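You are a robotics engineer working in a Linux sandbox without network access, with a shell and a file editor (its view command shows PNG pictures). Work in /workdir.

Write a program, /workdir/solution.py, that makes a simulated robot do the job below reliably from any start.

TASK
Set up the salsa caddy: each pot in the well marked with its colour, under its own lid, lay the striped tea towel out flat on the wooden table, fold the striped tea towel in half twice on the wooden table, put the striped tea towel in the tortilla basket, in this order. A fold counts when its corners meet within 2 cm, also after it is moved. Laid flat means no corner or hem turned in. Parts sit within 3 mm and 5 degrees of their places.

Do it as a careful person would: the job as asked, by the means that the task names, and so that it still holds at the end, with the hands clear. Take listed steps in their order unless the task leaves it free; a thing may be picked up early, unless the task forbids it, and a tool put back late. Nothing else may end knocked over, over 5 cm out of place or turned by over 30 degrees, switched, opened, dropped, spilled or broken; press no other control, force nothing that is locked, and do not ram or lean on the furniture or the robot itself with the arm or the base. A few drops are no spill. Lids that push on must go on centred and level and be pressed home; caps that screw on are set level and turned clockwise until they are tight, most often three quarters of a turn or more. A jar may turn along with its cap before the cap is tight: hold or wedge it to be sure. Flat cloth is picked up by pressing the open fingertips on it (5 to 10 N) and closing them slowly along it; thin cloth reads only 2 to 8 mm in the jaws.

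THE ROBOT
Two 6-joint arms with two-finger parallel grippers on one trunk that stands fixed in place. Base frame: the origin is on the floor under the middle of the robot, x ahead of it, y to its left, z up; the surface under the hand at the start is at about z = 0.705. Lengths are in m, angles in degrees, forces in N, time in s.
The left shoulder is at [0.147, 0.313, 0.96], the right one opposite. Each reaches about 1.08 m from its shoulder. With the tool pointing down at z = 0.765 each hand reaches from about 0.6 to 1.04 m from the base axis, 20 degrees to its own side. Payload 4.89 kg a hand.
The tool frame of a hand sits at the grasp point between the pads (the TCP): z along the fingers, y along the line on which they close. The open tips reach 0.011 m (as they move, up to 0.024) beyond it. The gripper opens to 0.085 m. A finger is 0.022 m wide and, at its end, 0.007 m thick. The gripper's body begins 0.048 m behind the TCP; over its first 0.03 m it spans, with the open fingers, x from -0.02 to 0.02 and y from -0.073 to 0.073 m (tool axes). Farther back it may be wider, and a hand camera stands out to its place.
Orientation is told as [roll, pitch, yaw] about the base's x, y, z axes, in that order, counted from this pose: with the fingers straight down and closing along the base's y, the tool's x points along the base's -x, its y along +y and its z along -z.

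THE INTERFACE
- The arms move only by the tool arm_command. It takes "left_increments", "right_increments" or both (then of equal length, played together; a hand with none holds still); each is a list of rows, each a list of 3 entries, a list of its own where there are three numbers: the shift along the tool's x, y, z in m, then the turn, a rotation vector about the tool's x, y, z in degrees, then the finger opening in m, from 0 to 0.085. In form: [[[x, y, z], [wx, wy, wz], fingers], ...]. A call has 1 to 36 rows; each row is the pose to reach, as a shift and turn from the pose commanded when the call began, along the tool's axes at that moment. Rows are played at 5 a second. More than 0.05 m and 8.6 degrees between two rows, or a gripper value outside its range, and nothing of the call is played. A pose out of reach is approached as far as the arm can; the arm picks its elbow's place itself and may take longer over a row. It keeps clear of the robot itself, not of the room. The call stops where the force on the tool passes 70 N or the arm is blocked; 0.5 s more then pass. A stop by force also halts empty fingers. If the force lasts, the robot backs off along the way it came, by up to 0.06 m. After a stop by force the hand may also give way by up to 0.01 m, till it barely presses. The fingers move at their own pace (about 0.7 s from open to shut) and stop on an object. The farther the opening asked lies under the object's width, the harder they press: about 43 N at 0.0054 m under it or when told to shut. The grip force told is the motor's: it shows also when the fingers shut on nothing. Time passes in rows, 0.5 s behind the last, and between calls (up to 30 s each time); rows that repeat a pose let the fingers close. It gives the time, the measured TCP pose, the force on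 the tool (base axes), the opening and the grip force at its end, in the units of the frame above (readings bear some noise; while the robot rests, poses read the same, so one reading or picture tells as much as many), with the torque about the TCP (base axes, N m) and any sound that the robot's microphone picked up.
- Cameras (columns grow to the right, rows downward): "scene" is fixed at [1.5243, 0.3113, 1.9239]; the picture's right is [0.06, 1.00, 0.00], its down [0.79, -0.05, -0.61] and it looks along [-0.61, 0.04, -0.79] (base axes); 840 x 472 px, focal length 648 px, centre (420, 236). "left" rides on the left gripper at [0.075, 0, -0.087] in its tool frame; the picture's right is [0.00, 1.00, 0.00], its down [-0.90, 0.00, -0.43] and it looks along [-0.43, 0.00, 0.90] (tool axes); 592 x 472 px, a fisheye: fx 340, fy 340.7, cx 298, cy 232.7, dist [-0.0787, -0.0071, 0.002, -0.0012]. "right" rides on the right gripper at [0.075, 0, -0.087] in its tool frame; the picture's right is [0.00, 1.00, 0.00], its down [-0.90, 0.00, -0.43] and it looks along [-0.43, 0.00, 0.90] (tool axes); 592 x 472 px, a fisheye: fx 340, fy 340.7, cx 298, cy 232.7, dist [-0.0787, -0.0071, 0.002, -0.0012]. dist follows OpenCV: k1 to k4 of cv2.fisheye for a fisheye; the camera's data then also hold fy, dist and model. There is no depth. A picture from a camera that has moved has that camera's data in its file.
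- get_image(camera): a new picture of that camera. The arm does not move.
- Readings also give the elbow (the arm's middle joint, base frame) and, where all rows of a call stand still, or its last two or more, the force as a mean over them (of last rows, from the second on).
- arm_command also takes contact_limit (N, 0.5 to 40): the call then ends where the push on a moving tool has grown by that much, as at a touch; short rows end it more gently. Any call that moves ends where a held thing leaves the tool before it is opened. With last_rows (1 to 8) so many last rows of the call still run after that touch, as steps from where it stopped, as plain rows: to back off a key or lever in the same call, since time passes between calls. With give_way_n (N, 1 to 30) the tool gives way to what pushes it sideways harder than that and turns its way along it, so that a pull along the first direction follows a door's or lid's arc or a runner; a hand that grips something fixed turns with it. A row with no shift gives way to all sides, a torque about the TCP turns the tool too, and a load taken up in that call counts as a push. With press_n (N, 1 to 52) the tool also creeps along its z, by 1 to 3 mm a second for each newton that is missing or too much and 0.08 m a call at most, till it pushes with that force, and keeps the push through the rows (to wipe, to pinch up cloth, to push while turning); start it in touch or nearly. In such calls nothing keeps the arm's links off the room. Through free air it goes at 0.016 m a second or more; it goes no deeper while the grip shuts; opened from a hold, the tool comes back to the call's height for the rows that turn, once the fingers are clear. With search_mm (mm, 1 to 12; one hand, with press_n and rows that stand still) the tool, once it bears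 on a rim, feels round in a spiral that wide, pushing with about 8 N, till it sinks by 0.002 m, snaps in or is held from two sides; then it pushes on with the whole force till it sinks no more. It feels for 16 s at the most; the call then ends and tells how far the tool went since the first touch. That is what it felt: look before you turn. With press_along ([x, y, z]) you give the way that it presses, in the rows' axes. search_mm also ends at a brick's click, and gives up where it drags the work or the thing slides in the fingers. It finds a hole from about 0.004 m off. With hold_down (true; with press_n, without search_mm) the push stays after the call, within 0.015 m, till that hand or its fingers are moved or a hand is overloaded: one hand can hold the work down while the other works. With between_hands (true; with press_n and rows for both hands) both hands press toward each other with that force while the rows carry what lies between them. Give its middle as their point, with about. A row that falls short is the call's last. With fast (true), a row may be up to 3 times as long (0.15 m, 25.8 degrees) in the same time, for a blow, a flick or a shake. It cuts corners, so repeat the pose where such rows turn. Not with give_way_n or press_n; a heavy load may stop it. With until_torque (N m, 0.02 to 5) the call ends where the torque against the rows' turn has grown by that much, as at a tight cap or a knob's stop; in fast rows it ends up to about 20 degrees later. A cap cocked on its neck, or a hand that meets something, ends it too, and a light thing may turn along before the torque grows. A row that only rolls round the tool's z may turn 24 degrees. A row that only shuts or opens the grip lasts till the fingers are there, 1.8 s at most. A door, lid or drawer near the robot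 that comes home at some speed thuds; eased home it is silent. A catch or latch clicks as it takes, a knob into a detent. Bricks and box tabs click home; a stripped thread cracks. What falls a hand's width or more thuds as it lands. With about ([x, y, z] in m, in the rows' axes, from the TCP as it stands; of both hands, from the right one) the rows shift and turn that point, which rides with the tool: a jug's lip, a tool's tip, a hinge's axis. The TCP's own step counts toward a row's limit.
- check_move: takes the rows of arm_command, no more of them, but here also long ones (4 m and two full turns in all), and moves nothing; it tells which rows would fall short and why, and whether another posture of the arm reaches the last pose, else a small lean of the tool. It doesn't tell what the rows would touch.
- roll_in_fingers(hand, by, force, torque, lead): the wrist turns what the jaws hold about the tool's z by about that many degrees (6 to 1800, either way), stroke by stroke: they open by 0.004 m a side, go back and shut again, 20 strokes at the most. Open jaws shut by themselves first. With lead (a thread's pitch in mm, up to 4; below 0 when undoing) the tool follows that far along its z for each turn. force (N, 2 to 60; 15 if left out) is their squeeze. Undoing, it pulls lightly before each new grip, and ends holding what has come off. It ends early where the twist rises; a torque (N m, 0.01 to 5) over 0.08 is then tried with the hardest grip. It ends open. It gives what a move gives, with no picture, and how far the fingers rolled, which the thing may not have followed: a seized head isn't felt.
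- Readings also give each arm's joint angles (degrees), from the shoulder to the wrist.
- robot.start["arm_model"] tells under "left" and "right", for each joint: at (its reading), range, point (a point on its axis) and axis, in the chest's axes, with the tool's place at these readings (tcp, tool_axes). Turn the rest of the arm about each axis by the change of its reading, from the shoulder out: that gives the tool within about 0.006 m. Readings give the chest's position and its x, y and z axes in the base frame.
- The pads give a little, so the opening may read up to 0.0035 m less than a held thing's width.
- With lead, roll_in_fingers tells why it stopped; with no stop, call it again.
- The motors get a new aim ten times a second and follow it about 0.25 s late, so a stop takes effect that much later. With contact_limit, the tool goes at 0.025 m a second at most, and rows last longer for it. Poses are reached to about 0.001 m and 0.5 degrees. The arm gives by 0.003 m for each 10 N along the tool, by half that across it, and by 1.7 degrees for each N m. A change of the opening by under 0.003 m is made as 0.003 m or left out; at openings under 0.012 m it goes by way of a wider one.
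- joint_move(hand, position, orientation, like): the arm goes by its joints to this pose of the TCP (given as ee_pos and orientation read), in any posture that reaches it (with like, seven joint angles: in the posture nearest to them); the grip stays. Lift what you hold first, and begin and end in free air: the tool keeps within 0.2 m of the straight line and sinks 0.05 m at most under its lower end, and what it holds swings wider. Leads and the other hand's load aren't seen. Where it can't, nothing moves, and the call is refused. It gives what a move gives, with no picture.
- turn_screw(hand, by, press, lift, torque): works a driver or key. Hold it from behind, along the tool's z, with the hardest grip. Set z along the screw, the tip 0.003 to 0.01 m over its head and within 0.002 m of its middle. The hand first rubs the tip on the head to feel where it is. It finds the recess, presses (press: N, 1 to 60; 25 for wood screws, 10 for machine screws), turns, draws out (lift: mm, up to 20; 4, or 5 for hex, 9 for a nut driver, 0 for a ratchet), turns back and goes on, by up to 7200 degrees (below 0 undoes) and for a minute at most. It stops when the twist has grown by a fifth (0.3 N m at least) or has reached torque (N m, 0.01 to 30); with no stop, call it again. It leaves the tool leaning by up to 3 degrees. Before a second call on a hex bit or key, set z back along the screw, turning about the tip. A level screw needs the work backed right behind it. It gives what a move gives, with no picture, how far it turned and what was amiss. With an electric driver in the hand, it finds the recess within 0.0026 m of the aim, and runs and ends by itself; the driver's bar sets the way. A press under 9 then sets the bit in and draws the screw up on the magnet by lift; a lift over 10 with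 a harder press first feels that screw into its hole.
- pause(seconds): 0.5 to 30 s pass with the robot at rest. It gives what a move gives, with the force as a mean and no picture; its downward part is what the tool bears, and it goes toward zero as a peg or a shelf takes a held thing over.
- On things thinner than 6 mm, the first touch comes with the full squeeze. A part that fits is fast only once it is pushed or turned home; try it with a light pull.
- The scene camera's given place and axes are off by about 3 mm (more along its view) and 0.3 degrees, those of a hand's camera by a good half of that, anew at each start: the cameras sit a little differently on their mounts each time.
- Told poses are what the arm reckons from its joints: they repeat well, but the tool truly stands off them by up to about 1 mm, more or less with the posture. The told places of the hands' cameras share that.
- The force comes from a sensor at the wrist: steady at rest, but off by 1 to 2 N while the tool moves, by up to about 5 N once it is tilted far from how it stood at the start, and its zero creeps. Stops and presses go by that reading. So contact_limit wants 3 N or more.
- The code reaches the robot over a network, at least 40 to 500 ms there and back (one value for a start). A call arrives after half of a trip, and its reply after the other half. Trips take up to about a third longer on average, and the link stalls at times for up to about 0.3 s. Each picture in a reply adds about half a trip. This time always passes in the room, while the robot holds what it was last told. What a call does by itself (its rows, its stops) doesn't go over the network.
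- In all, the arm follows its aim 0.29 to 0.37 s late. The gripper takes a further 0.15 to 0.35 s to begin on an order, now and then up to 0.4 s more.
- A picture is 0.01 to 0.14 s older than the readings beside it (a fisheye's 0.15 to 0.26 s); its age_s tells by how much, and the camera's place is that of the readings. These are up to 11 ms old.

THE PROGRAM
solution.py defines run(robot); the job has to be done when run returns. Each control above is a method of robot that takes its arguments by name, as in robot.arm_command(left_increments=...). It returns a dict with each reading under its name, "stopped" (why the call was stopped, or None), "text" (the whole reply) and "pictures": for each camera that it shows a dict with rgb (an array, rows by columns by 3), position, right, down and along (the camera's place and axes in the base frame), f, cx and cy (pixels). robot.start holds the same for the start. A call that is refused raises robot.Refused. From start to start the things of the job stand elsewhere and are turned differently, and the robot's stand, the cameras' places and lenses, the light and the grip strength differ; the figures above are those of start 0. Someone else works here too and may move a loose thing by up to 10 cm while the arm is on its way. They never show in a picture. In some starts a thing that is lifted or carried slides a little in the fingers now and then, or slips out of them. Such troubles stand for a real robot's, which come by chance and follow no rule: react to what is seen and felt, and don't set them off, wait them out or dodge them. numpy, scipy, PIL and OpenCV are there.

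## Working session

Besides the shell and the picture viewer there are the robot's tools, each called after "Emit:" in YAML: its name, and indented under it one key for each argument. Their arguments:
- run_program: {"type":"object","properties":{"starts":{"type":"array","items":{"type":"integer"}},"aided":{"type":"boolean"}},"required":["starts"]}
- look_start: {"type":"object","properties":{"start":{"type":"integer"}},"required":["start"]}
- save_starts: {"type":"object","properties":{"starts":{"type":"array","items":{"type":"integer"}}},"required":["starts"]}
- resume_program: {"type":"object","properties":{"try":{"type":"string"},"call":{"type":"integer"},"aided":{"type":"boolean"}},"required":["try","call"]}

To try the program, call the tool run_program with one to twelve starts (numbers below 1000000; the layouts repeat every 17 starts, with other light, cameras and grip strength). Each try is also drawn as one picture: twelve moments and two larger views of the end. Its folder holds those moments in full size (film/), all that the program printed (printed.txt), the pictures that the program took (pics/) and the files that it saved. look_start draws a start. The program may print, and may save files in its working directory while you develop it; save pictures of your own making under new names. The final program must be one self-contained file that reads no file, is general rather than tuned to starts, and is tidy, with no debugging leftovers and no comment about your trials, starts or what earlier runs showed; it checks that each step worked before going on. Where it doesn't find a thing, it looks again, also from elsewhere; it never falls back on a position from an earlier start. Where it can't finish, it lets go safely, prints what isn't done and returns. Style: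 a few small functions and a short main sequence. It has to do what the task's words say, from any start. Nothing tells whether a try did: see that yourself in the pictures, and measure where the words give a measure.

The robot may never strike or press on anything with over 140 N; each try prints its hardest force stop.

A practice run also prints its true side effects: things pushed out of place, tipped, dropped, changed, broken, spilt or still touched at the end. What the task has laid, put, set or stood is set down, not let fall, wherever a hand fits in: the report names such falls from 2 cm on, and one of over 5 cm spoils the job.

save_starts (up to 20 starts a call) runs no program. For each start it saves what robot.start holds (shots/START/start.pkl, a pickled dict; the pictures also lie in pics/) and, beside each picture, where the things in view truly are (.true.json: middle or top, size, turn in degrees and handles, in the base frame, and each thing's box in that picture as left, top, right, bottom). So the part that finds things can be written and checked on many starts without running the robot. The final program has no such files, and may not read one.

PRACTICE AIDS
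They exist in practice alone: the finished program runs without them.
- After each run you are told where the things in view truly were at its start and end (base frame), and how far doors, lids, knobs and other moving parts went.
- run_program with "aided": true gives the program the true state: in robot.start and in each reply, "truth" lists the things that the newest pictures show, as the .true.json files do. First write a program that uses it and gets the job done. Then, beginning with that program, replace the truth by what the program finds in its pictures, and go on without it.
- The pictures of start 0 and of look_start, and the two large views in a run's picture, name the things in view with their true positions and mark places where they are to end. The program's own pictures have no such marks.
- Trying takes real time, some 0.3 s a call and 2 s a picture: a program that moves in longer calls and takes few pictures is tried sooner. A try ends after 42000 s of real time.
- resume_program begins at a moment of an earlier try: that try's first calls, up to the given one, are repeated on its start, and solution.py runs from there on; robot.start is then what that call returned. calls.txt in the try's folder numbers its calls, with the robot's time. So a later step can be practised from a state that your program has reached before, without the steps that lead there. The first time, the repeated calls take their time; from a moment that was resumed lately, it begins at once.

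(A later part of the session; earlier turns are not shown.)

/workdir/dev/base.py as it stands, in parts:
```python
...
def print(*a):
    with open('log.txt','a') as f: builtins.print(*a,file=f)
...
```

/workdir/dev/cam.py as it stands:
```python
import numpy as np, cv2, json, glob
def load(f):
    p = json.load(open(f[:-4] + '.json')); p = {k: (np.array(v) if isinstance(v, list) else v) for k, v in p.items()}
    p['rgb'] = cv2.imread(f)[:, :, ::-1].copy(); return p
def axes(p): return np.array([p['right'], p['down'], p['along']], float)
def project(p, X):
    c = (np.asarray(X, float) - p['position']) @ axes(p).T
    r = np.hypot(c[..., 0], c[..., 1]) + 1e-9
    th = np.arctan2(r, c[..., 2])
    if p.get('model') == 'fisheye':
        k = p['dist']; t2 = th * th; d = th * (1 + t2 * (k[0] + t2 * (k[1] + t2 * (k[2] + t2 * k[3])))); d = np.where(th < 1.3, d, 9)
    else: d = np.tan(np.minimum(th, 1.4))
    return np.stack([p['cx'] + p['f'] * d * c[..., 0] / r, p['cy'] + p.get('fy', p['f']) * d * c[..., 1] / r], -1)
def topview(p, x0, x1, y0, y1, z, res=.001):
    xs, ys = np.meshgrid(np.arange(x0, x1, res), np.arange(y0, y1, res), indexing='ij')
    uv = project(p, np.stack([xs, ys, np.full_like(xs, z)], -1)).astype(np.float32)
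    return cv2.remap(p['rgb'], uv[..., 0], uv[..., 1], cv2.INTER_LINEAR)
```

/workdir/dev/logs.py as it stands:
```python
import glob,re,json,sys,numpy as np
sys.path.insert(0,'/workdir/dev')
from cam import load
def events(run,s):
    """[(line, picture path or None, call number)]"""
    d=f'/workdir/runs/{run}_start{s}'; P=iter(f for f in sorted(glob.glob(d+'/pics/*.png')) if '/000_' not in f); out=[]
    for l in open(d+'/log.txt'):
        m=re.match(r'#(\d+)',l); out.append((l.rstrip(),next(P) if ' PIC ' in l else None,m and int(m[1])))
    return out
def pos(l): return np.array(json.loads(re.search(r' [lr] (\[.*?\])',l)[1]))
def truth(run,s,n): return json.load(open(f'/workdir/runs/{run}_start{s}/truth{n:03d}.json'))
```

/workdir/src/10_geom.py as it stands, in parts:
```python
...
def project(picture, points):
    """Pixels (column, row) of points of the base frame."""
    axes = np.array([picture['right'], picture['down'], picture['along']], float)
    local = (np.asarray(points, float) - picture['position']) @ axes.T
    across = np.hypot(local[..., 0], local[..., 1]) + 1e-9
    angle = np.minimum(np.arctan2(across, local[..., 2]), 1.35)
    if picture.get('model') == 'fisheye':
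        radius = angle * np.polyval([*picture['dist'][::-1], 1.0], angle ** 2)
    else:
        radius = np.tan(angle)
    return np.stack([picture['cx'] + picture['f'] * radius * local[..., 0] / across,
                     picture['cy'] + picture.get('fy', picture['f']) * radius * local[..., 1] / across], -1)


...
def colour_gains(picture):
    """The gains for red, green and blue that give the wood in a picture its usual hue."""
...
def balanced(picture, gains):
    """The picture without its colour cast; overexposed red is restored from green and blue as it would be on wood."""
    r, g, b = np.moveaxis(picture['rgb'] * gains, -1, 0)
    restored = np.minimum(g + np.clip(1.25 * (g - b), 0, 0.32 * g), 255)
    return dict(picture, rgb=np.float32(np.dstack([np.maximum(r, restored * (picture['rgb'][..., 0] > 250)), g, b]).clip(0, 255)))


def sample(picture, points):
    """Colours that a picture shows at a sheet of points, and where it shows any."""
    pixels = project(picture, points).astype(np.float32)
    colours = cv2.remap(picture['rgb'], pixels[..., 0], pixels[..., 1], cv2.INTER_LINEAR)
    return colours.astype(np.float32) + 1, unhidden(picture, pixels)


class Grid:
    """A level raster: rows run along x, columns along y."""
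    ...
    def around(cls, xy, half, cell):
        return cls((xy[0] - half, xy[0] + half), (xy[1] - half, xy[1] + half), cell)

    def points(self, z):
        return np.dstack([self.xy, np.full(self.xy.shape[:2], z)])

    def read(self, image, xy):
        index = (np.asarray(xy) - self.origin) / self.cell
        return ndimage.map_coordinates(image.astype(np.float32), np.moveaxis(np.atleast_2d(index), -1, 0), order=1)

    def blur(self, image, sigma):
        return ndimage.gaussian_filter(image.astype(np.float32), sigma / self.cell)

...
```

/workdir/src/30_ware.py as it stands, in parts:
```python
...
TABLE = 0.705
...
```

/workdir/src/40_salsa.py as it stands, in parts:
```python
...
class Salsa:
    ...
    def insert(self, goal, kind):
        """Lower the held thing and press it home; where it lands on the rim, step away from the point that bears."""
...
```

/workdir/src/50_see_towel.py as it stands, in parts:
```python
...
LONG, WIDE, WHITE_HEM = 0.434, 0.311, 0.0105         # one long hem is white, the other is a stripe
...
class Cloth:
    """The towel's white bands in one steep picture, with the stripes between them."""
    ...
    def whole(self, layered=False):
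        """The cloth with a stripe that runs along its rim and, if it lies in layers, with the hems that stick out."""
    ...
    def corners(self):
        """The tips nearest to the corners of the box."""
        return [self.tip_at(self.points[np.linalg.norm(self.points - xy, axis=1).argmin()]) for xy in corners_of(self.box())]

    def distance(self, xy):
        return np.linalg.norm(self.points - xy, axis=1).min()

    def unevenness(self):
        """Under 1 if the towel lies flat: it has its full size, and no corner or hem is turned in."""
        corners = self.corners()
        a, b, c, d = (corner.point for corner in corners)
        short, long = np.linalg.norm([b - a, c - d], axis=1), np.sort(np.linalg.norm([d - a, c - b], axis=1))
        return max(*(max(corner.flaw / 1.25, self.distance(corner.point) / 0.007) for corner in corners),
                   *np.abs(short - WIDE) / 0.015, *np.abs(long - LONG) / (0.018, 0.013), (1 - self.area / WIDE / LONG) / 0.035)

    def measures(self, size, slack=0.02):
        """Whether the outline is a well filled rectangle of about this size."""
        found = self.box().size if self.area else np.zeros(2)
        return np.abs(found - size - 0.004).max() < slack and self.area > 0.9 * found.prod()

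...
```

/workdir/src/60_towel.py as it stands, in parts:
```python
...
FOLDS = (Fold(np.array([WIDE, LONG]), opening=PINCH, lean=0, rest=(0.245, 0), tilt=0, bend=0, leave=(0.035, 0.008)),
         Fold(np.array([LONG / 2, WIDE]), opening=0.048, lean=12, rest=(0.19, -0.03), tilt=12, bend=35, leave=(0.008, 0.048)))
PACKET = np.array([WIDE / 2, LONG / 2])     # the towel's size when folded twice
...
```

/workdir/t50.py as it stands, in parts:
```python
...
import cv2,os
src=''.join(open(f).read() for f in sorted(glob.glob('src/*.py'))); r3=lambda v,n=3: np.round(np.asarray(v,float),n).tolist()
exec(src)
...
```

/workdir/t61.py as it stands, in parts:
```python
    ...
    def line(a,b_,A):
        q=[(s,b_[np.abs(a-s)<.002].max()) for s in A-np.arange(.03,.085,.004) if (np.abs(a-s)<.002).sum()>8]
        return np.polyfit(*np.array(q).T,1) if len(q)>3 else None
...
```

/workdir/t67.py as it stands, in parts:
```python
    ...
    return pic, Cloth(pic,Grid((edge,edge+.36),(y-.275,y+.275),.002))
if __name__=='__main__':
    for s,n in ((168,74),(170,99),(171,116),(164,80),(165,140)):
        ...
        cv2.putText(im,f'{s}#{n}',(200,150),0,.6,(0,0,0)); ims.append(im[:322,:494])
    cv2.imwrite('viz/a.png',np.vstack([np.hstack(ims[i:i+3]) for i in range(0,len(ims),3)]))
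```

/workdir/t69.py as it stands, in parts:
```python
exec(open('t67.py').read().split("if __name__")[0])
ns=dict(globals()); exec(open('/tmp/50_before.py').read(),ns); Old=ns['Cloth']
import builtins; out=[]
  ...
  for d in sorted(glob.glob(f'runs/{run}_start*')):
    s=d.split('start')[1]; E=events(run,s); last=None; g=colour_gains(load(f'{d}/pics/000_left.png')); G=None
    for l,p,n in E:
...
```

View /workdir/runs/098_start209/film.png

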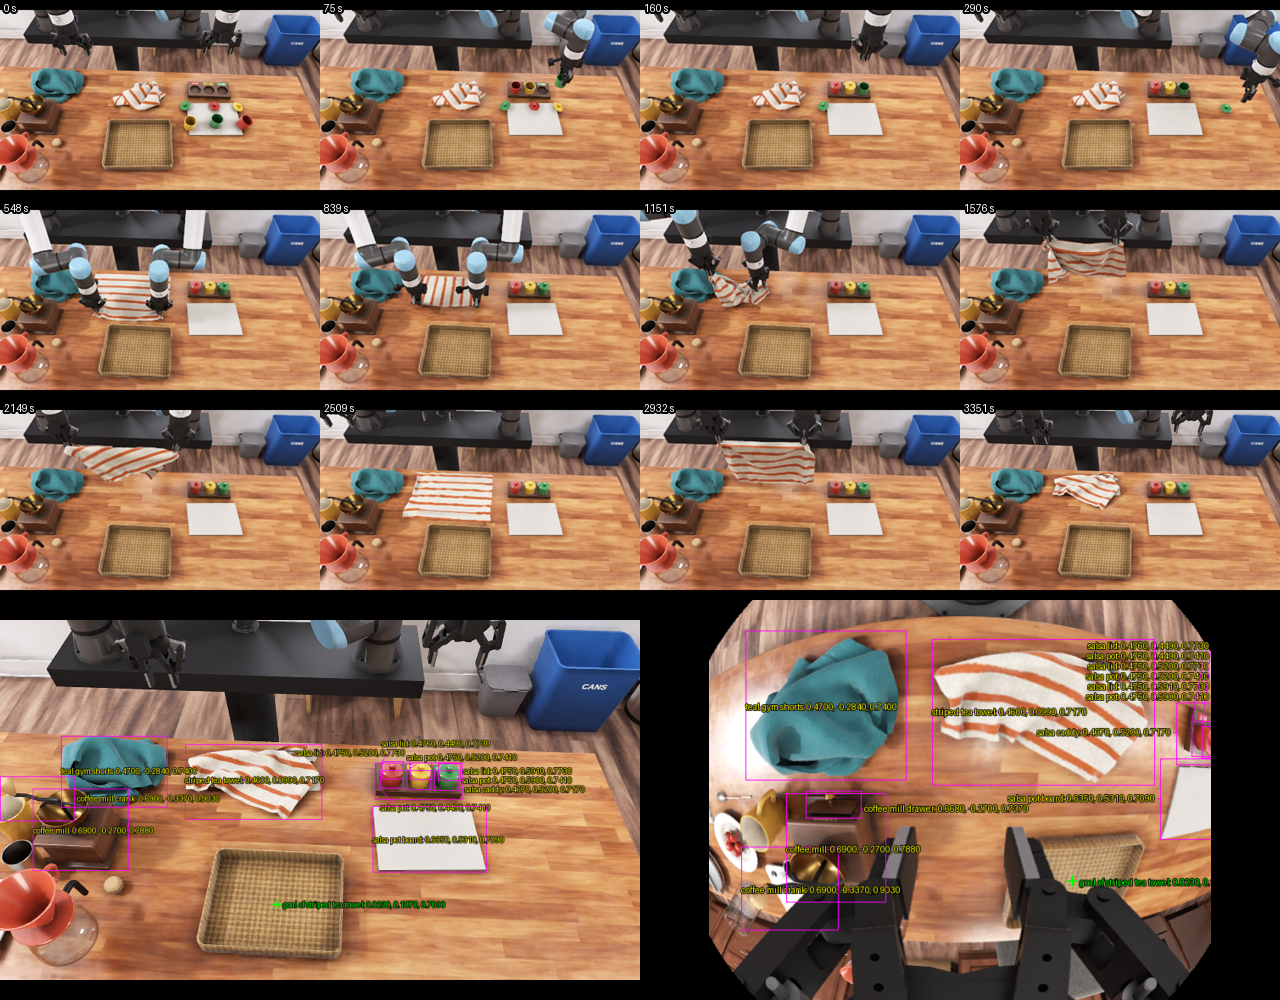

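```bash
cd /workdir; cat > t70.py <<'E'
import sys,glob,json; sys.path.insert(0,'dev')
from logs import load
exec(''.join(open(f).read() for f in sorted(glob.glob('src/*.py'))))
r3=lambda v,n=3: np.round(np.asarray(v,float),n).tolist()
def looks(run,s):
    d=f'runs/{run}_start{s}'; g=colour_gains(load(f'{d}/pics/000_left.png'))
    P=[(int(f.split('/')[-1].split('_')[0]),f) for f in glob.glob(d+'/pics/*_left.json')]; P.sort()
    P=[(n,f[:-5]+'.png') for n,f in P if abs(json.load(open(f))['position'][2]-(TABLE+.455+.087))<.01]
    for n,f in P[1:]:
        pic=balanced(load(f),g); x,y,_=pic['position']; edge=x+.075-.175
        yield n,pic,Grid((edge,edge+.36),(y-.275,y+.275),.002)
def terms(w):
    cs=w.corners(); a,b,c,d=(k.point for k in cs)
    return [round(k.flaw,1) for k in cs],[round(1000*w.distance(k.point)) for k in cs],np.rint(1000*np.linalg.norm([b-a,c-d,d-a,c-b],axis=1)).astype(int).tolist()
def draw(c,w,label,f=1.45):
    im=cv2.resize(c.rgb[...,::-1].clip(0,255).astype(np.uint8),None,fx=f,fy=f)
    for k in cv2.findContours(w.mask.astype(np.uint8),cv2.RETR_EXTERNAL,cv2.CHAIN_APPROX_NONE)[0]:
        for p in k[:,0]: im[min(int((p[1]+.5)*f),im.shape[0]-1),min(int((p[0]+.5)*f),im.shape[1]-1)]=(255,0,0)
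    cv2.putText(im,label,(110,130),0,.55,(0,0,0),2); return im[:int(179*f),:int(274*f)]
def sheet(ims,k=4):
    ims=ims+[0*ims[0]]*(-len(ims)%k); cv2.imwrite('viz/a.png',np.vstack([np.hstack(ims[i:i+k]) for i in range(0,len(ims),k)]))
if __name__=='__main__':
    ims=[]; line=[]
    for n,pic,G in looks('098',sys.argv[1]):
        c=Cloth(pic,G)
        if c.area<.008: line.append(f'{n}:none'); continue
        w=c.whole(); line.append(f'{n}:{w.area/LONG/WIDE:.2f}')
        if w.area/LONG/WIDE>.9:
            print(n,'%.2f u%.2f'%(w.area/LONG/WIDE,w.unevenness()),*[str(t).replace('np.float64','').replace('np.float32','').replace(' ','') for t in terms(w)]); ims.append(draw(c,w,f'{n} u{w.unevenness():.1f}'))
    print(' '.join(line)); sheet(ims[::max(1,-(-len(ims)//16))])
E
python3 t70.py 209
```

```text
258 0.99 u1.57 [(0.9),(1.4),(0.8),(0.9)] [1,11,6,3] [310,301,434,430]
273 0.99 u1.71 [(0.9),(1.5),(0.7),(0.9)] [3,12,6,2] [315,305,433,431]
278 0.99 u1.62 [(0.8),(1.4),(1.0),(0.9)] [1,11,8,3] [312,304,435,435]
309 0.99 u1.35 [(1.2),(0.9),(0.8),(0.8)] [9,3,2,2] [314,310,413,431]
314 0.99 u1.11 [(0.8),(1.0),(1.0),(0.8)] [5,2,2,2] [314,309,414,432]
344 0.98 u1.80 [(0.9),(1.6),(1.1),(0.9)] [3,13,9,1] [313,307,420,434]
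350 0.98 u1.69 [(0.9),(1.5),(1.1),(0.8)] [1,12,9,1] [313,309,419,435]
379 0.99 u1.24 [(1.1),(0.8),(0.8),(0.9)] [9,3,2,3] [314,312,413,434]
385 0.99 u1.17 [(0.9),(0.9),(0.9),(1.0)] [4,2,6,3] [311,311,413,435]
399 0.97 u1.10 [(0.7),(1.0),(0.7),(0.7)] [5,6,1,5] [312,294,416,428]
429 0.99 u0.87 [(0.9),(1.0),(1.1),(0.9)] [3,2,5,3] [309,304,436,433]
637 0.96 u1.27 [(0.9),(0.8),(0.9),(0.8)] [1,4,2,1] [293,307,413,420]
651 0.99 u1.29 [(0.9),(1.1),(0.9),(1.0)] [1,4,1,2] [307,309,411,430]
680 0.96 u1.49 [(0.9),(1.0),(1.0),(0.9)] [2,1,1,3] [301,303,430,407]
694 0.95 u1.70 [(0.7),(1.1),(1.3),(0.9)] [2,2,1,4] [288,300,435,403]
709 0.95 u2.88 [(0.9),(0.7),(1.3),(0.7)] [3,1,3,3] [309,306,427,382]
816 0.97 u1.62 [(1.0),(1.4),(1.0),(0.9)] [6,11,1,3] [310,297,440,428]
830 0.99 u1.45 [(1.0),(1.3),(1.1),(1.0)] [4,10,1,3] [309,306,437,433]
835 0.99 u1.39 [(0.9),(1.2),(1.1),(1.0)] [4,10,1,3] [306,305,437,434]
864 0.97 u1.15 [(1.0),(0.7),(1.0),(0.8)] [8,3,3,1] [301,309,432,423]
869 0.97 u1.05 [(0.9),(0.7),(0.9),(0.7)] [7,3,3,1] [302,309,433,423]
898 0.98 u1.80 [(1.0),(1.5),(2.2),(0.8)] [2,12,0,3] [306,294,438,423]
906 0.96 u1.70 [(0.8),(1.5),(1.5),(0.8)] [2,12,3,3] [309,294,436,416]
935 0.95 u3.04 [(1.4),(1.2),(0.9),(0.8)] [11,3,1,0] [309,307,429,379]
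940 0.95 u3.16 [(1.9),(1.2),(0.7),(0.9)] [15,3,1,1] [315,306,439,377]
1036 0.96 u1.54 [(0.7),(0.8),(0.6),(0.7)] [4,6,1,2] [309,292,432,406]
1050 0.98 u0.96 [(1.1),(0.9),(0.8),(0.8)] [6,6,1,1] [315,307,435,417]
1064 0.97 u1.46 [(1.1),(0.9),(0.7),(0.7)] [7,7,1,1] [313,306,433,408]
1093 0.95 u1.73 [(0.6),(1.5),(1.0),(1.0)] [1,12,3,3] [297,311,427,431]
1098 0.95 u1.84 [(0.6),(1.6),(1.1),(0.9)] [2,13,3,3] [299,311,428,432]
1127 0.97 u1.70 [(0.7),(0.9),(0.6),(0.8)] [6,4,3,1] [312,312,433,403]
1141 0.97 u1.64 [(1.0),(0.8),(0.7),(0.8)] [6,5,1,2] [316,310,425,405]
1169 0.95 u1.76 [(0.5),(2.2),(0.5),(1.1)] [1,0,3,0] [290,308,421,421]
1175 0.95 u1.63 [(0.6),(2.0),(0.7),(1.1)] [1,0,1,1] [294,307,418,420]
1245 0.97 u0.80 [(0.6),(0.6),(0.8),(0.9)] [1,5,0,3] [309,299,422,427]
1259 0.98 u1.16 [(0.6),(1.0),(0.9),(0.9)] [1,8,1,3] [313,304,420,427]
1273 0.97 u1.72 [(0.7),(1.5),(1.7),(1.0)] [1,12,1,2] [310,296,420,416]
1278 0.98 u1.18 [(0.7),(1.0),(1.0),(1.0)] [1,8,0,3] [309,304,420,425]
1307 0.97 u1.23 [(1.4),(0.8),(0.7),(0.9)] [1,0,3,1] [307,310,419,412]
1321 0.97 u1.39 [(1.2),(0.8),(0.7),(0.6)] [3,6,2,2] [316,310,419,409]
1326 0.96 u2.23 [(1.1),(0.6),(0.6),(0.9)] [1,3,2,1] [304,307,425,394]
1340 0.97 u1.33 [(1.3),(0.8),(0.7),(0.8)] [3,6,1,1] [318,309,421,410]
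1369 0.98 u1.73 [(0.7),(1.5),(0.9),(0.8)] [2,12,0,5] [312,309,420,435]
1383 0.97 u1.49 [(0.6),(1.3),(1.2),(0.9)] [2,10,1,4] [311,298,424,425]
1388 0.97 u1.75 [(0.6),(1.5),(1.2),(1.1)] [1,12,1,3] [310,298,422,427]
1442 0.92 u4.12 [(1.1),(0.7),(0.9),(0.8)] [0,4,2,1] [249,309,419,432]
1447 0.92 u3.14 [(1.0),(1.2),(0.9),(0.8)] [1,10,2,3] [264,310,420,434]
1475 0.97 u1.87 [(0.6),(1.6),(0.8),(0.9)] [5,13,1,2] [313,303,421,417]
1480 0.97 u1.20 [(1.2),(1.2),(0.9),(1.0)] [3,5,3,2] [303,307,418,414]
1509 0.90 u2.79 [(1.6),(1.4),(1.1),(0.9)] [13,4,0,3] [273,310,424,384]
1517 0.93 u1.94 [(1.1),(1.4),(0.8),(1.0)] [9,8,1,2] [316,309,428,399]
214:0.21 242:0.64 258:0.99 273:0.99 278:0.99 294:0.78 309:0.99 314:0.99 329:0.78 344:0.98 350:0.98 364:0.77 379:0.99 385:0.99 399:0.97 414:0.77 429:0.99 443:0.51 467:0.29 473:0.29 513:0.58 527:0.68 540:0.33 568:0.35 608:0.55 622:0.87 637:0.96 651:0.99 665:0.76 680:0.96 694:0.95 709:0.95 721:0.30 747:0.55 761:0.70 776:0.69 801:0.54 816:0.97 830:0.99 835:0.99 850:0.76 864:0.97 869:0.97 884:0.77 898:0.98 906:0.96 920:0.85 935:0.95 940:0.95 954:0.65 966:0.32 978:0.32 1022:0.45 1036:0.96 1050:0.98 1064:0.97 1079:0.75 1093:0.95 1098:0.95 1112:0.73 1127:0.97 1141:0.97 1155:0.74 1169:0.95 1175:0.95 1187:0.36 1230:0.59 1245:0.97 1259:0.98 1273:0.97 1278:0.98 1292:0.75 1307:0.97 1321:0.97 1326:0.96 1340:0.97 1354:0.75 1369:0.98 1383:0.97 1388:0.97 1413:0.44 1427:0.87 1442:0.92 1447:0.92 1461:0.79 1475:0.97 1480:0.97 1494:0.76 1509:0.90 1517:0.93 1531:0.79
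```

View /workdir/viz/a.png

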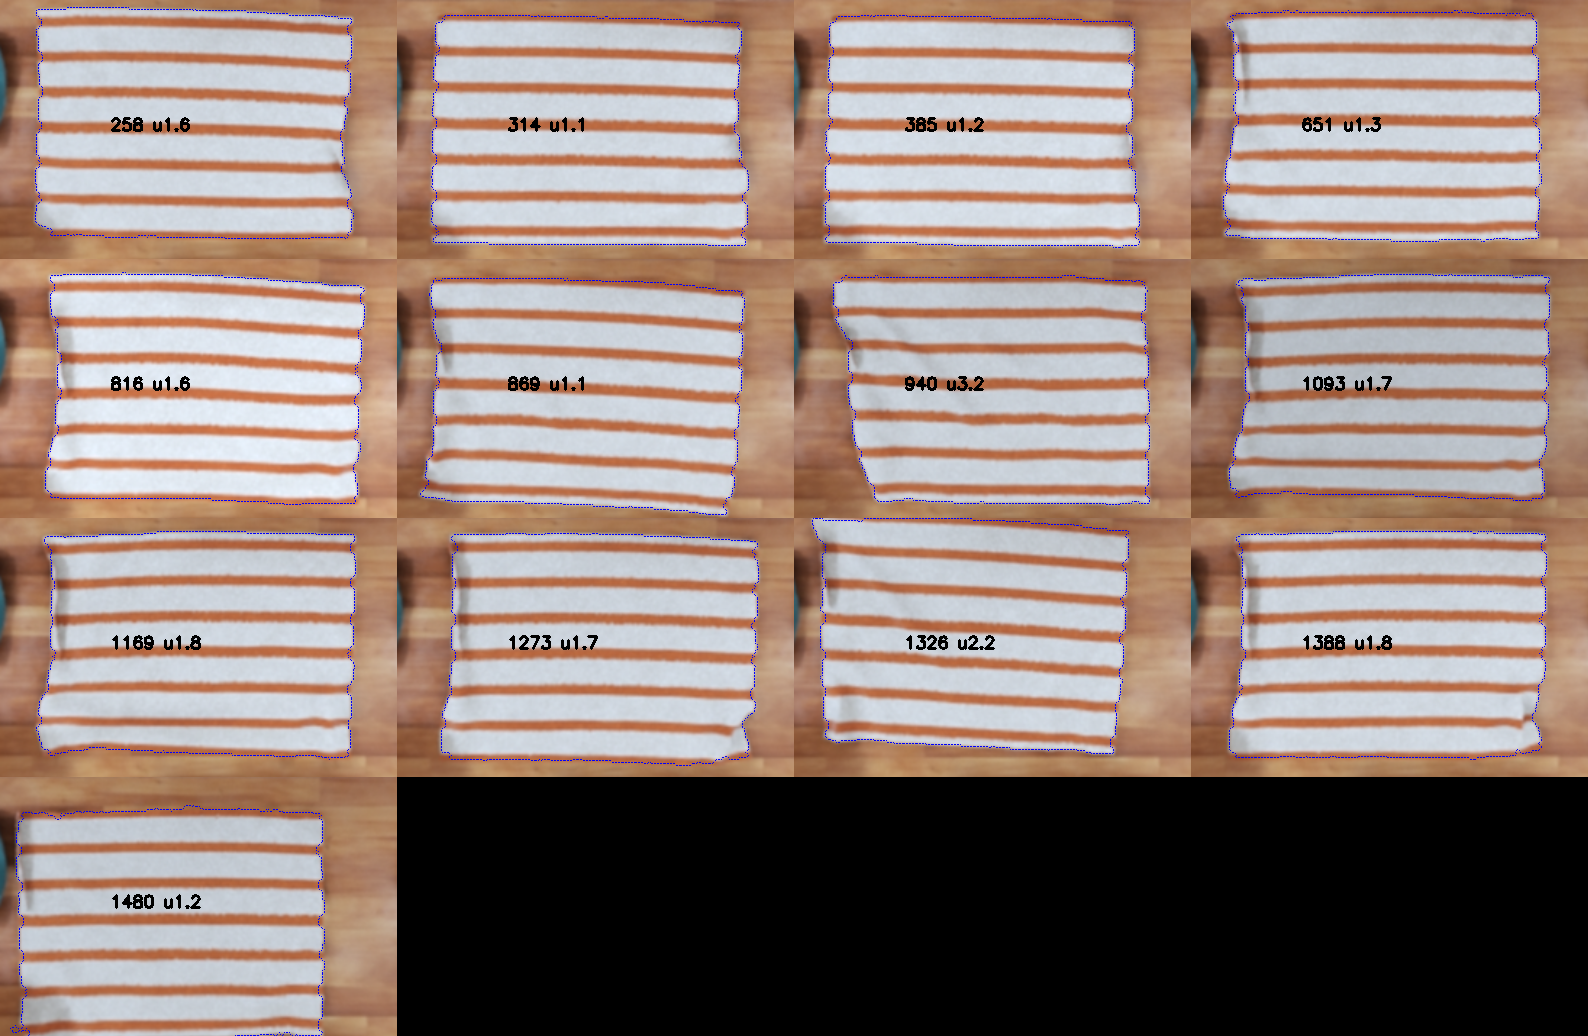

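```bash
cd /workdir; cat > t71.py <<'E'
exec(open('t70.py').read().split("if __name__")[0])
ns=dict(globals()); exec(open('/tmp/50_before.py').read(),ns); Old=ns['Cloth']
ims=[]
want=dict((int(a.split(':')[0]),int(a.split(':')[1])) for a in sys.argv[2:])
for n,pic,G in looks('098',sys.argv[1]):
    if n not in want: continue
    c=Cloth(pic,G); w=c.whole(); o=Old(pic,G).whole(); k=w.corners()[want[n]]
    F=Grid.around(k.point+.012*k.inward,.04,.0003); im=sample(pic,F.points(TABLE+.002))[0][...,::-1].clip(0,255).astype(np.uint8).copy()[:266,:266]
    for m,col in ((o.mask,(0,160,0)),(w.mask,(255,0,0))):
        big=(G.read(m,F.xy)>.5).astype(np.uint8); cv2.drawContours(im,cv2.findContours(big,cv2.RETR_EXTERNAL,cv2.CHAIN_APPROX_NONE)[0],-1,col,1)
    u=(k.point-F.origin)/F.cell; cv2.circle(im,(int(u[1]),int(u[0])),3,(0,0,0),-1)
    cv2.putText(im,f'{n} new {w.unevenness():.1f} old {o.unevenness():.1f}',(5,130),0,.5,(0,0,0),1); ims.append(im)
sheet(ims,5)
E
python3 t71.py 209 258:1 273:1 278:1 309:0 344:1 379:0 816:1 830:1 864:0 898:1 1093:1 1259:1 1369:1 1383:1 1475:1
```

```text
(no output)
```

View /workdir/viz/a.png

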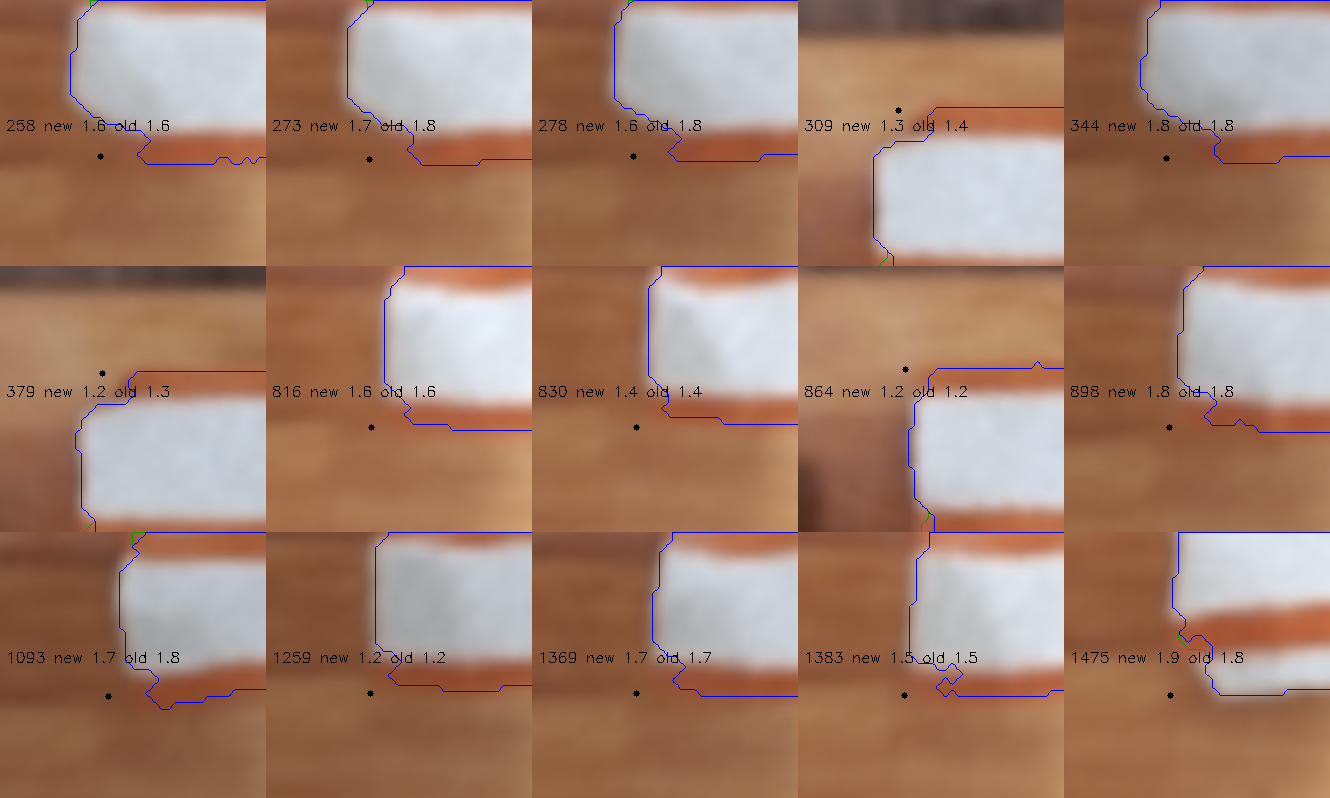

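```bash
cd /workdir; cat > t72.py <<'E'
exec(open('t70.py').read().split("if __name__")[0])
for s in sys.argv[2:]:
    line=[]
    for n,pic,G in looks(sys.argv[1],s):
        c=Cloth(pic,G)
        if c.area<.008: line.append('none'); continue
        w=c.whole(); a=w.area/LONG/WIDE
        if a>.9:
            f,cut,L=terms(w); T={'f':max(f)/1.25,'c':max(cut)/7,'s':max(abs(l-311) for l in L[:2])/15,'l':max(abs(min(L[2:])-434)/18,abs(max(L[2:])-434)/13),'a':(1-a)/.035}
            line.append(f'[{n}:{w.unevenness():.1f}{max(T,key=T.get)}]')
        else: line.append('F1' if w.measures(FOLDS[1].before) else 'F2' if w.measures(PACKET) else f'{a*10:.0f}')
    print(s,' '.join(line))
E
python3 t72.py 098 200 201 202 203 204 205 206 207 208 210 211; python3 - <<'E'
import glob,cv2,numpy as np
ims=[]
for s in (207,200,211):
    P=sorted(glob.glob(f'/workdir/runs/098_start{s}/pics/*_right.png'),key=lambda f:int(f.split('/')[-1].split('_')[0]))
    ims.append(np.vstack([cv2.imread(f)[40:340,60:560] for f in P[-2:]]))
cv2.imwrite('/workdir/viz/a.png',np.hstack(ims))
E
```

```text
200 2 6 3 4 3 5 [302:1.8c] [318:1.7c] [323:1.5c] 8 [353:0.9l] F1 3 3 3 4 7 [529:2.0c] [538:1.3l] [552:2.3l] [557:1.7f] 8 [587:2.1f] [592:1.6c] 8 [621:1.9f] [626:1.7f] 8 [655:1.6c] [660:1.2c] 8 [689:1.6f] [694:1.6f] 8 [723:1.0f] F1 F2
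201 2 6 [184:2.0s] [200:0.8f] F1 F2
202 2 6 [213:1.1c] F1 F2 none 2 7 [368:1.7c] [383:1.3c] [389:1.0c] 8 [418:1.0c] [424:0.8f] F1 F1 5 8 [499:2.1l] [508:2.0s] 9 1 [541:1.7f] [546:2.1c] 9 [576:1.1f] [581:0.9f] [595:0.7f] F1 F1 3 3 2 6 [775:1.8c] [789:2.0c] [794:1.8c] 8 [823:3.1l] [828:2.7l] 9 [857:0.9f] F1 F2
203 2 7 [175:1.1c] F1 F2 F2 6 [273:0.7f] F1 F2
204 2 5 6 [228:1.3s] [243:1.0f] 5 F1 5 [326:4.0s] [341:1.9c] [347:2.0c] 8 [376:1.1c] F1 F2
205 2 2 5 6 7 [276:1.6l] 6 6 [333:0.8s] F1 F2
206 2 6 8 [203:1.1s] [219:1.1s] 8 [250:0.7f] F1 F2 none 2 6 7 8 [444:2.8l] [453:2.3l] 8 [482:1.1c] F1 F2 F2 6 6 [625:4.5s] [639:0.6f] F1 5 5 6 6 [760:0.9f] F1 F2
207 2 5 [217:5.1s] [233:0.8f] F1 F2 none 2 3 4 [438:2.0c] [453:2.0c] [461:1.7c] 7 [490:1.6c] 8 6 [537:0.9f] F1 F2 F2 6 7 7 5 [684:2.6l] [698:0.7l] F1 F2
208 2 6 7 [220:0.7f] F1 F2
210 2 4 5 5 6 8 [274:2.7l] [289:2.7l] 7 3 6 [382:0.9f] 5 5 5 6 [488:0.8c] F1 F2
211 2 4 6 [211:1.0c] F1 F2
```

View /workdir/viz/a.png

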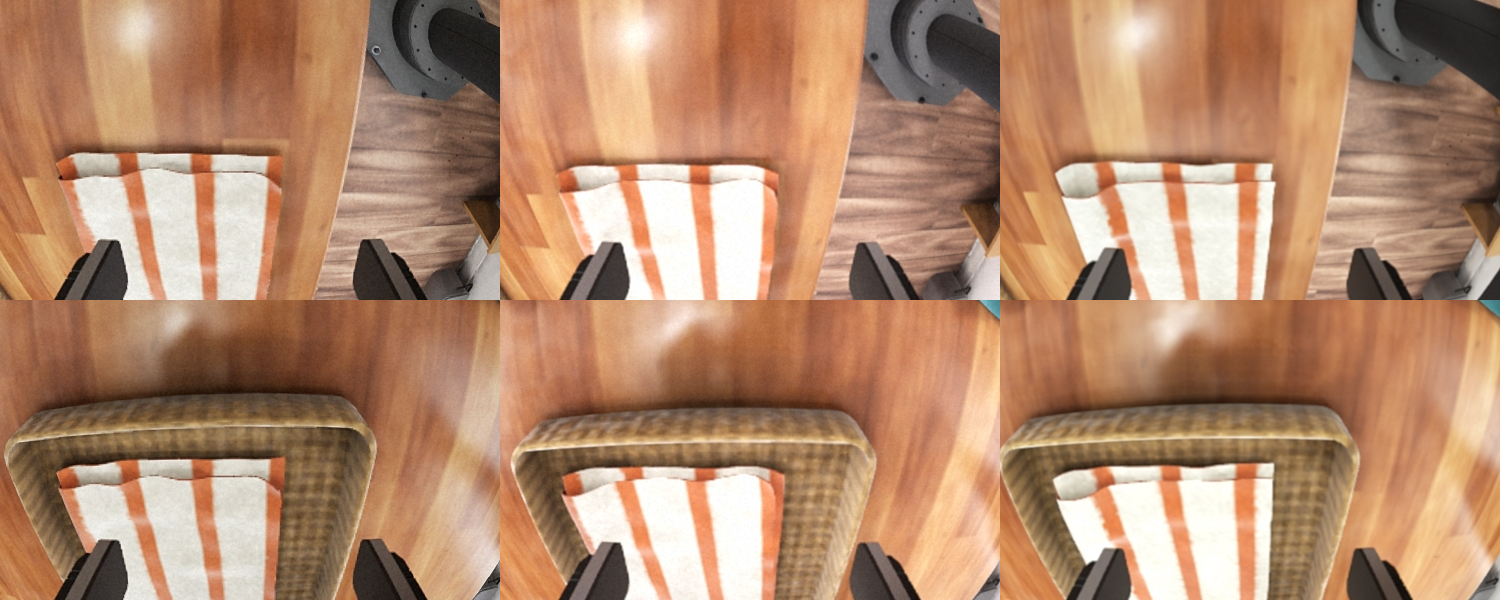

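```bash
cd /workdir; cat > t73.py <<'E'
exec(open('t70.py').read().split("if __name__")[0])
import pickle,os
from logs import truth
if not os.path.exists('/tmp/flat.pkl'):
    D=[]
    for run in ('080','089','097','098'):
        for d in sorted(glob.glob(f'runs/{run}_start*')):
            s=d.split('start')[1]
            for n,pic,G in looks(run,s):
                T=None
                if run!='098':
                    try: T=[t for t in truth(run,s,n) if 'towel' in t['name']][0]
                    except Exception: continue
                    if T['lies_open']<.94: continue
                elif s!='209': continue
                c=Cloth(pic,G)
                if c.area/LONG/WIDE>.89: D.append((f'{run}/{s}#{n}',c.__dict__|{'grid':G.__dict__},T and np.array(T['own_corners'])))
    pickle.dump(D,open('/tmp/flat.pkl','wb'))
D=[]
for name,d,T in pickle.load(open('/tmp/flat.pkl','rb')):
    c=Cloth.__new__(Cloth); c.__dict__.update(d); c.grid=Grid.__new__(Grid); c.grid.__dict__.update(d['grid']); D.append((name,c,T))
def variant(chroma,thr,local):
    def resembling(self, part):
        colour = np.log(self.rgb)
        if chroma: colour=np.diff(colour,axis=-1)
        ring=self.seen & (np.abs(self.depth + 0.022) < 0.008)
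        cloth, ground = colour[part & (self.depth > 0.004)], colour[ring]
        contrast = cloth.mean(0) - ground.mean(0)
        weights = np.linalg.solve(np.cov(cloth.T) + np.cov(ground.T) + 1e-4 * np.eye(len(contrast)), contrast)
        share=(colour - ground.mean(0)) @ weights / (contrast @ weights)
        base=self.grid.blur(share*ring,.012)/(self.grid.blur(ring,.012)+1e-6) if local else 0
        return share > base+thr*(1-base)
    return resembling
if __name__=='__main__':
  ref={}
  for name,c,T in D:
    if T is not None: ref[name]=[np.linalg.norm(T[:,:2]-k.point,axis=1).min() if k.flaw<2 else .03 for k in c.whole().corners()]
  print(len(ref),'looks; clean',sum(max(v)<.008 for v in ref.values()),'ear',sum(max(v)>.013 for v in ref.values()))
  for v in [(0,.6,0),(0,.5,0),(0,.5,1),(1,.6,0),(1,.5,0),(1,.5,1),(1,.4,1)]:
    Cloth.resembling=variant(*v); U={}; K={}
    for name,c,T in D:
        w=c.whole(); U[name]=w.unevenness(); K[name]=max(max(k.flaw/1.25,w.distance(k.point)/.007) for k in w.corners())
    clean=np.array([K[n] for n in ref if max(ref[n])<.008]); ear=np.array([K[n] for n in ref if max(ref[n])>.013]); o=np.array([K[n] for n in U if n not in ref])
    print(v,'corner test passes: clean',[int((clean<t).sum()) for t in (1,1.2,1.5)],'ear',[int((ear<t).sum()) for t in (1,1.2,1.5)],'209',[int((o<t).sum()) for t in (1,1.2,1.5)],len(o))
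E
time python3 t73.py
```

```text
Traceback (most recent call last):
  File "/workdir/t73.py", line 20, in <module>
    for name,d,T in pickle.load(open('/tmp/flat.pkl','rb')):
        ^^^^^^^^
ValueError: too many values to unpack (expected 3)

real	0m0.736s
user	0m0.809s
sys	0m0.102s
```

```bash
cd /workdir; sed -i 's#/tmp/flat.pkl#/tmp/flat73.pkl#g' t73.py; time python3 t73.py
```

```text
5 looks; clean 0 ear 4
(0, 0.6, 0) corner test passes: clean [0, 0, 0] ear [1, 1, 2] 209 [16, 25, 32] 50
(0, 0.5, 0) corner test passes: clean [0, 0, 0] ear [1, 1, 2] 209 [16, 31, 40] 50
(0, 0.5, 1) corner test passes: clean [0, 0, 0] ear [1, 1, 2] 209 [16, 28, 38] 50
(1, 0.6, 0) corner test passes: clean [0, 0, 0] ear [0, 1, 2] 209 [11, 21, 33] 50
(1, 0.5, 0) corner test passes: clean [0, 0, 0] ear [0, 0, 2] 209 [4, 6, 17] 50
(1, 0.5, 1) corner test passes: clean [0, 0, 0] ear [1, 1, 2] 209 [18, 34, 38] 50
(1, 0.4, 1) corner test passes: clean [0, 0, 0] ear [1, 2, 2] 209 [22, 31, 41] 50
real	0m40.590s
user	0m37.404s
sys	0m2.761s
```

```bash
cd /workdir; python3 - <<'E'
s=open('t73.py').read()
s=s.replace("from logs import truth","from logs import truth,events")
s=s.replace("            for n,pic,G in looks(run,s):","            M={int(p.split('/')[-1].split('_')[0]):m for l,p,m in events(run,s) if p} if run!='098' else {}\n            for n,pic,G in looks(run,s):")
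s=s.replace("truth(run,s,n) if","truth(run,s,M[n]) if").replace("('080','089'","('075','080','089'")
open('t73.py','w').write(s)
E
rm /tmp/flat73.pkl; time python3 t73.py
```

```text
Traceback (most recent call last):
  File "/workdir/t73.py", line 9, in <module>
    M={int(p.split('/')[-1].split('_')[0]):m for l,p,m in events(run,s) if p} if run!='098' else {}
                                                          ~~~~~~^^^^^^^
  File "/workdir/dev/logs.py", line 8, in events
    m=re.match(r'#(\d+)',l); out.append((l.rstrip(),next(P) if ' PIC ' in l else None,m and int(m[1])))
                                                    ~~~~^^^
StopIteration

real	0m0.736s
user	0m0.840s
sys	0m0.088s
```

```bash
cd /workdir; sed -i "s/('075','080','089'/('089'/" t73.py; time python3 t73.py
```

```text
123 looks; clean 50 ear 54
(0, 0.6, 0) corner test passes: clean [45, 47, 50] ear [6, 15, 21] 209 [16, 25, 32] 50
(0, 0.5, 0) corner test passes: clean [46, 47, 48] ear [6, 12, 18] 209 [16, 31, 40] 50
(0, 0.5, 1) corner test passes: clean [46, 47, 48] ear [7, 12, 20] 209 [16, 28, 38] 50
(1, 0.6, 0) corner test passes: clean [21, 30, 47] ear [3, 7, 23] 209 [11, 21, 33] 50
(1, 0.5, 0) corner test passes: clean [8, 14, 38] ear [1, 5, 22] 209 [4, 6, 17] 50
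(1, 0.5, 1) corner test passes: clean [39, 45, 50] ear [3, 10, 21] 209 [18, 34, 38] 50
(1, 0.4, 1) corner test passes: clean [33, 42, 50] ear [3, 9, 24] 209 [22, 31, 41] 50
real	1m54.502s
user	1m49.113s
sys	0m3.934s
```

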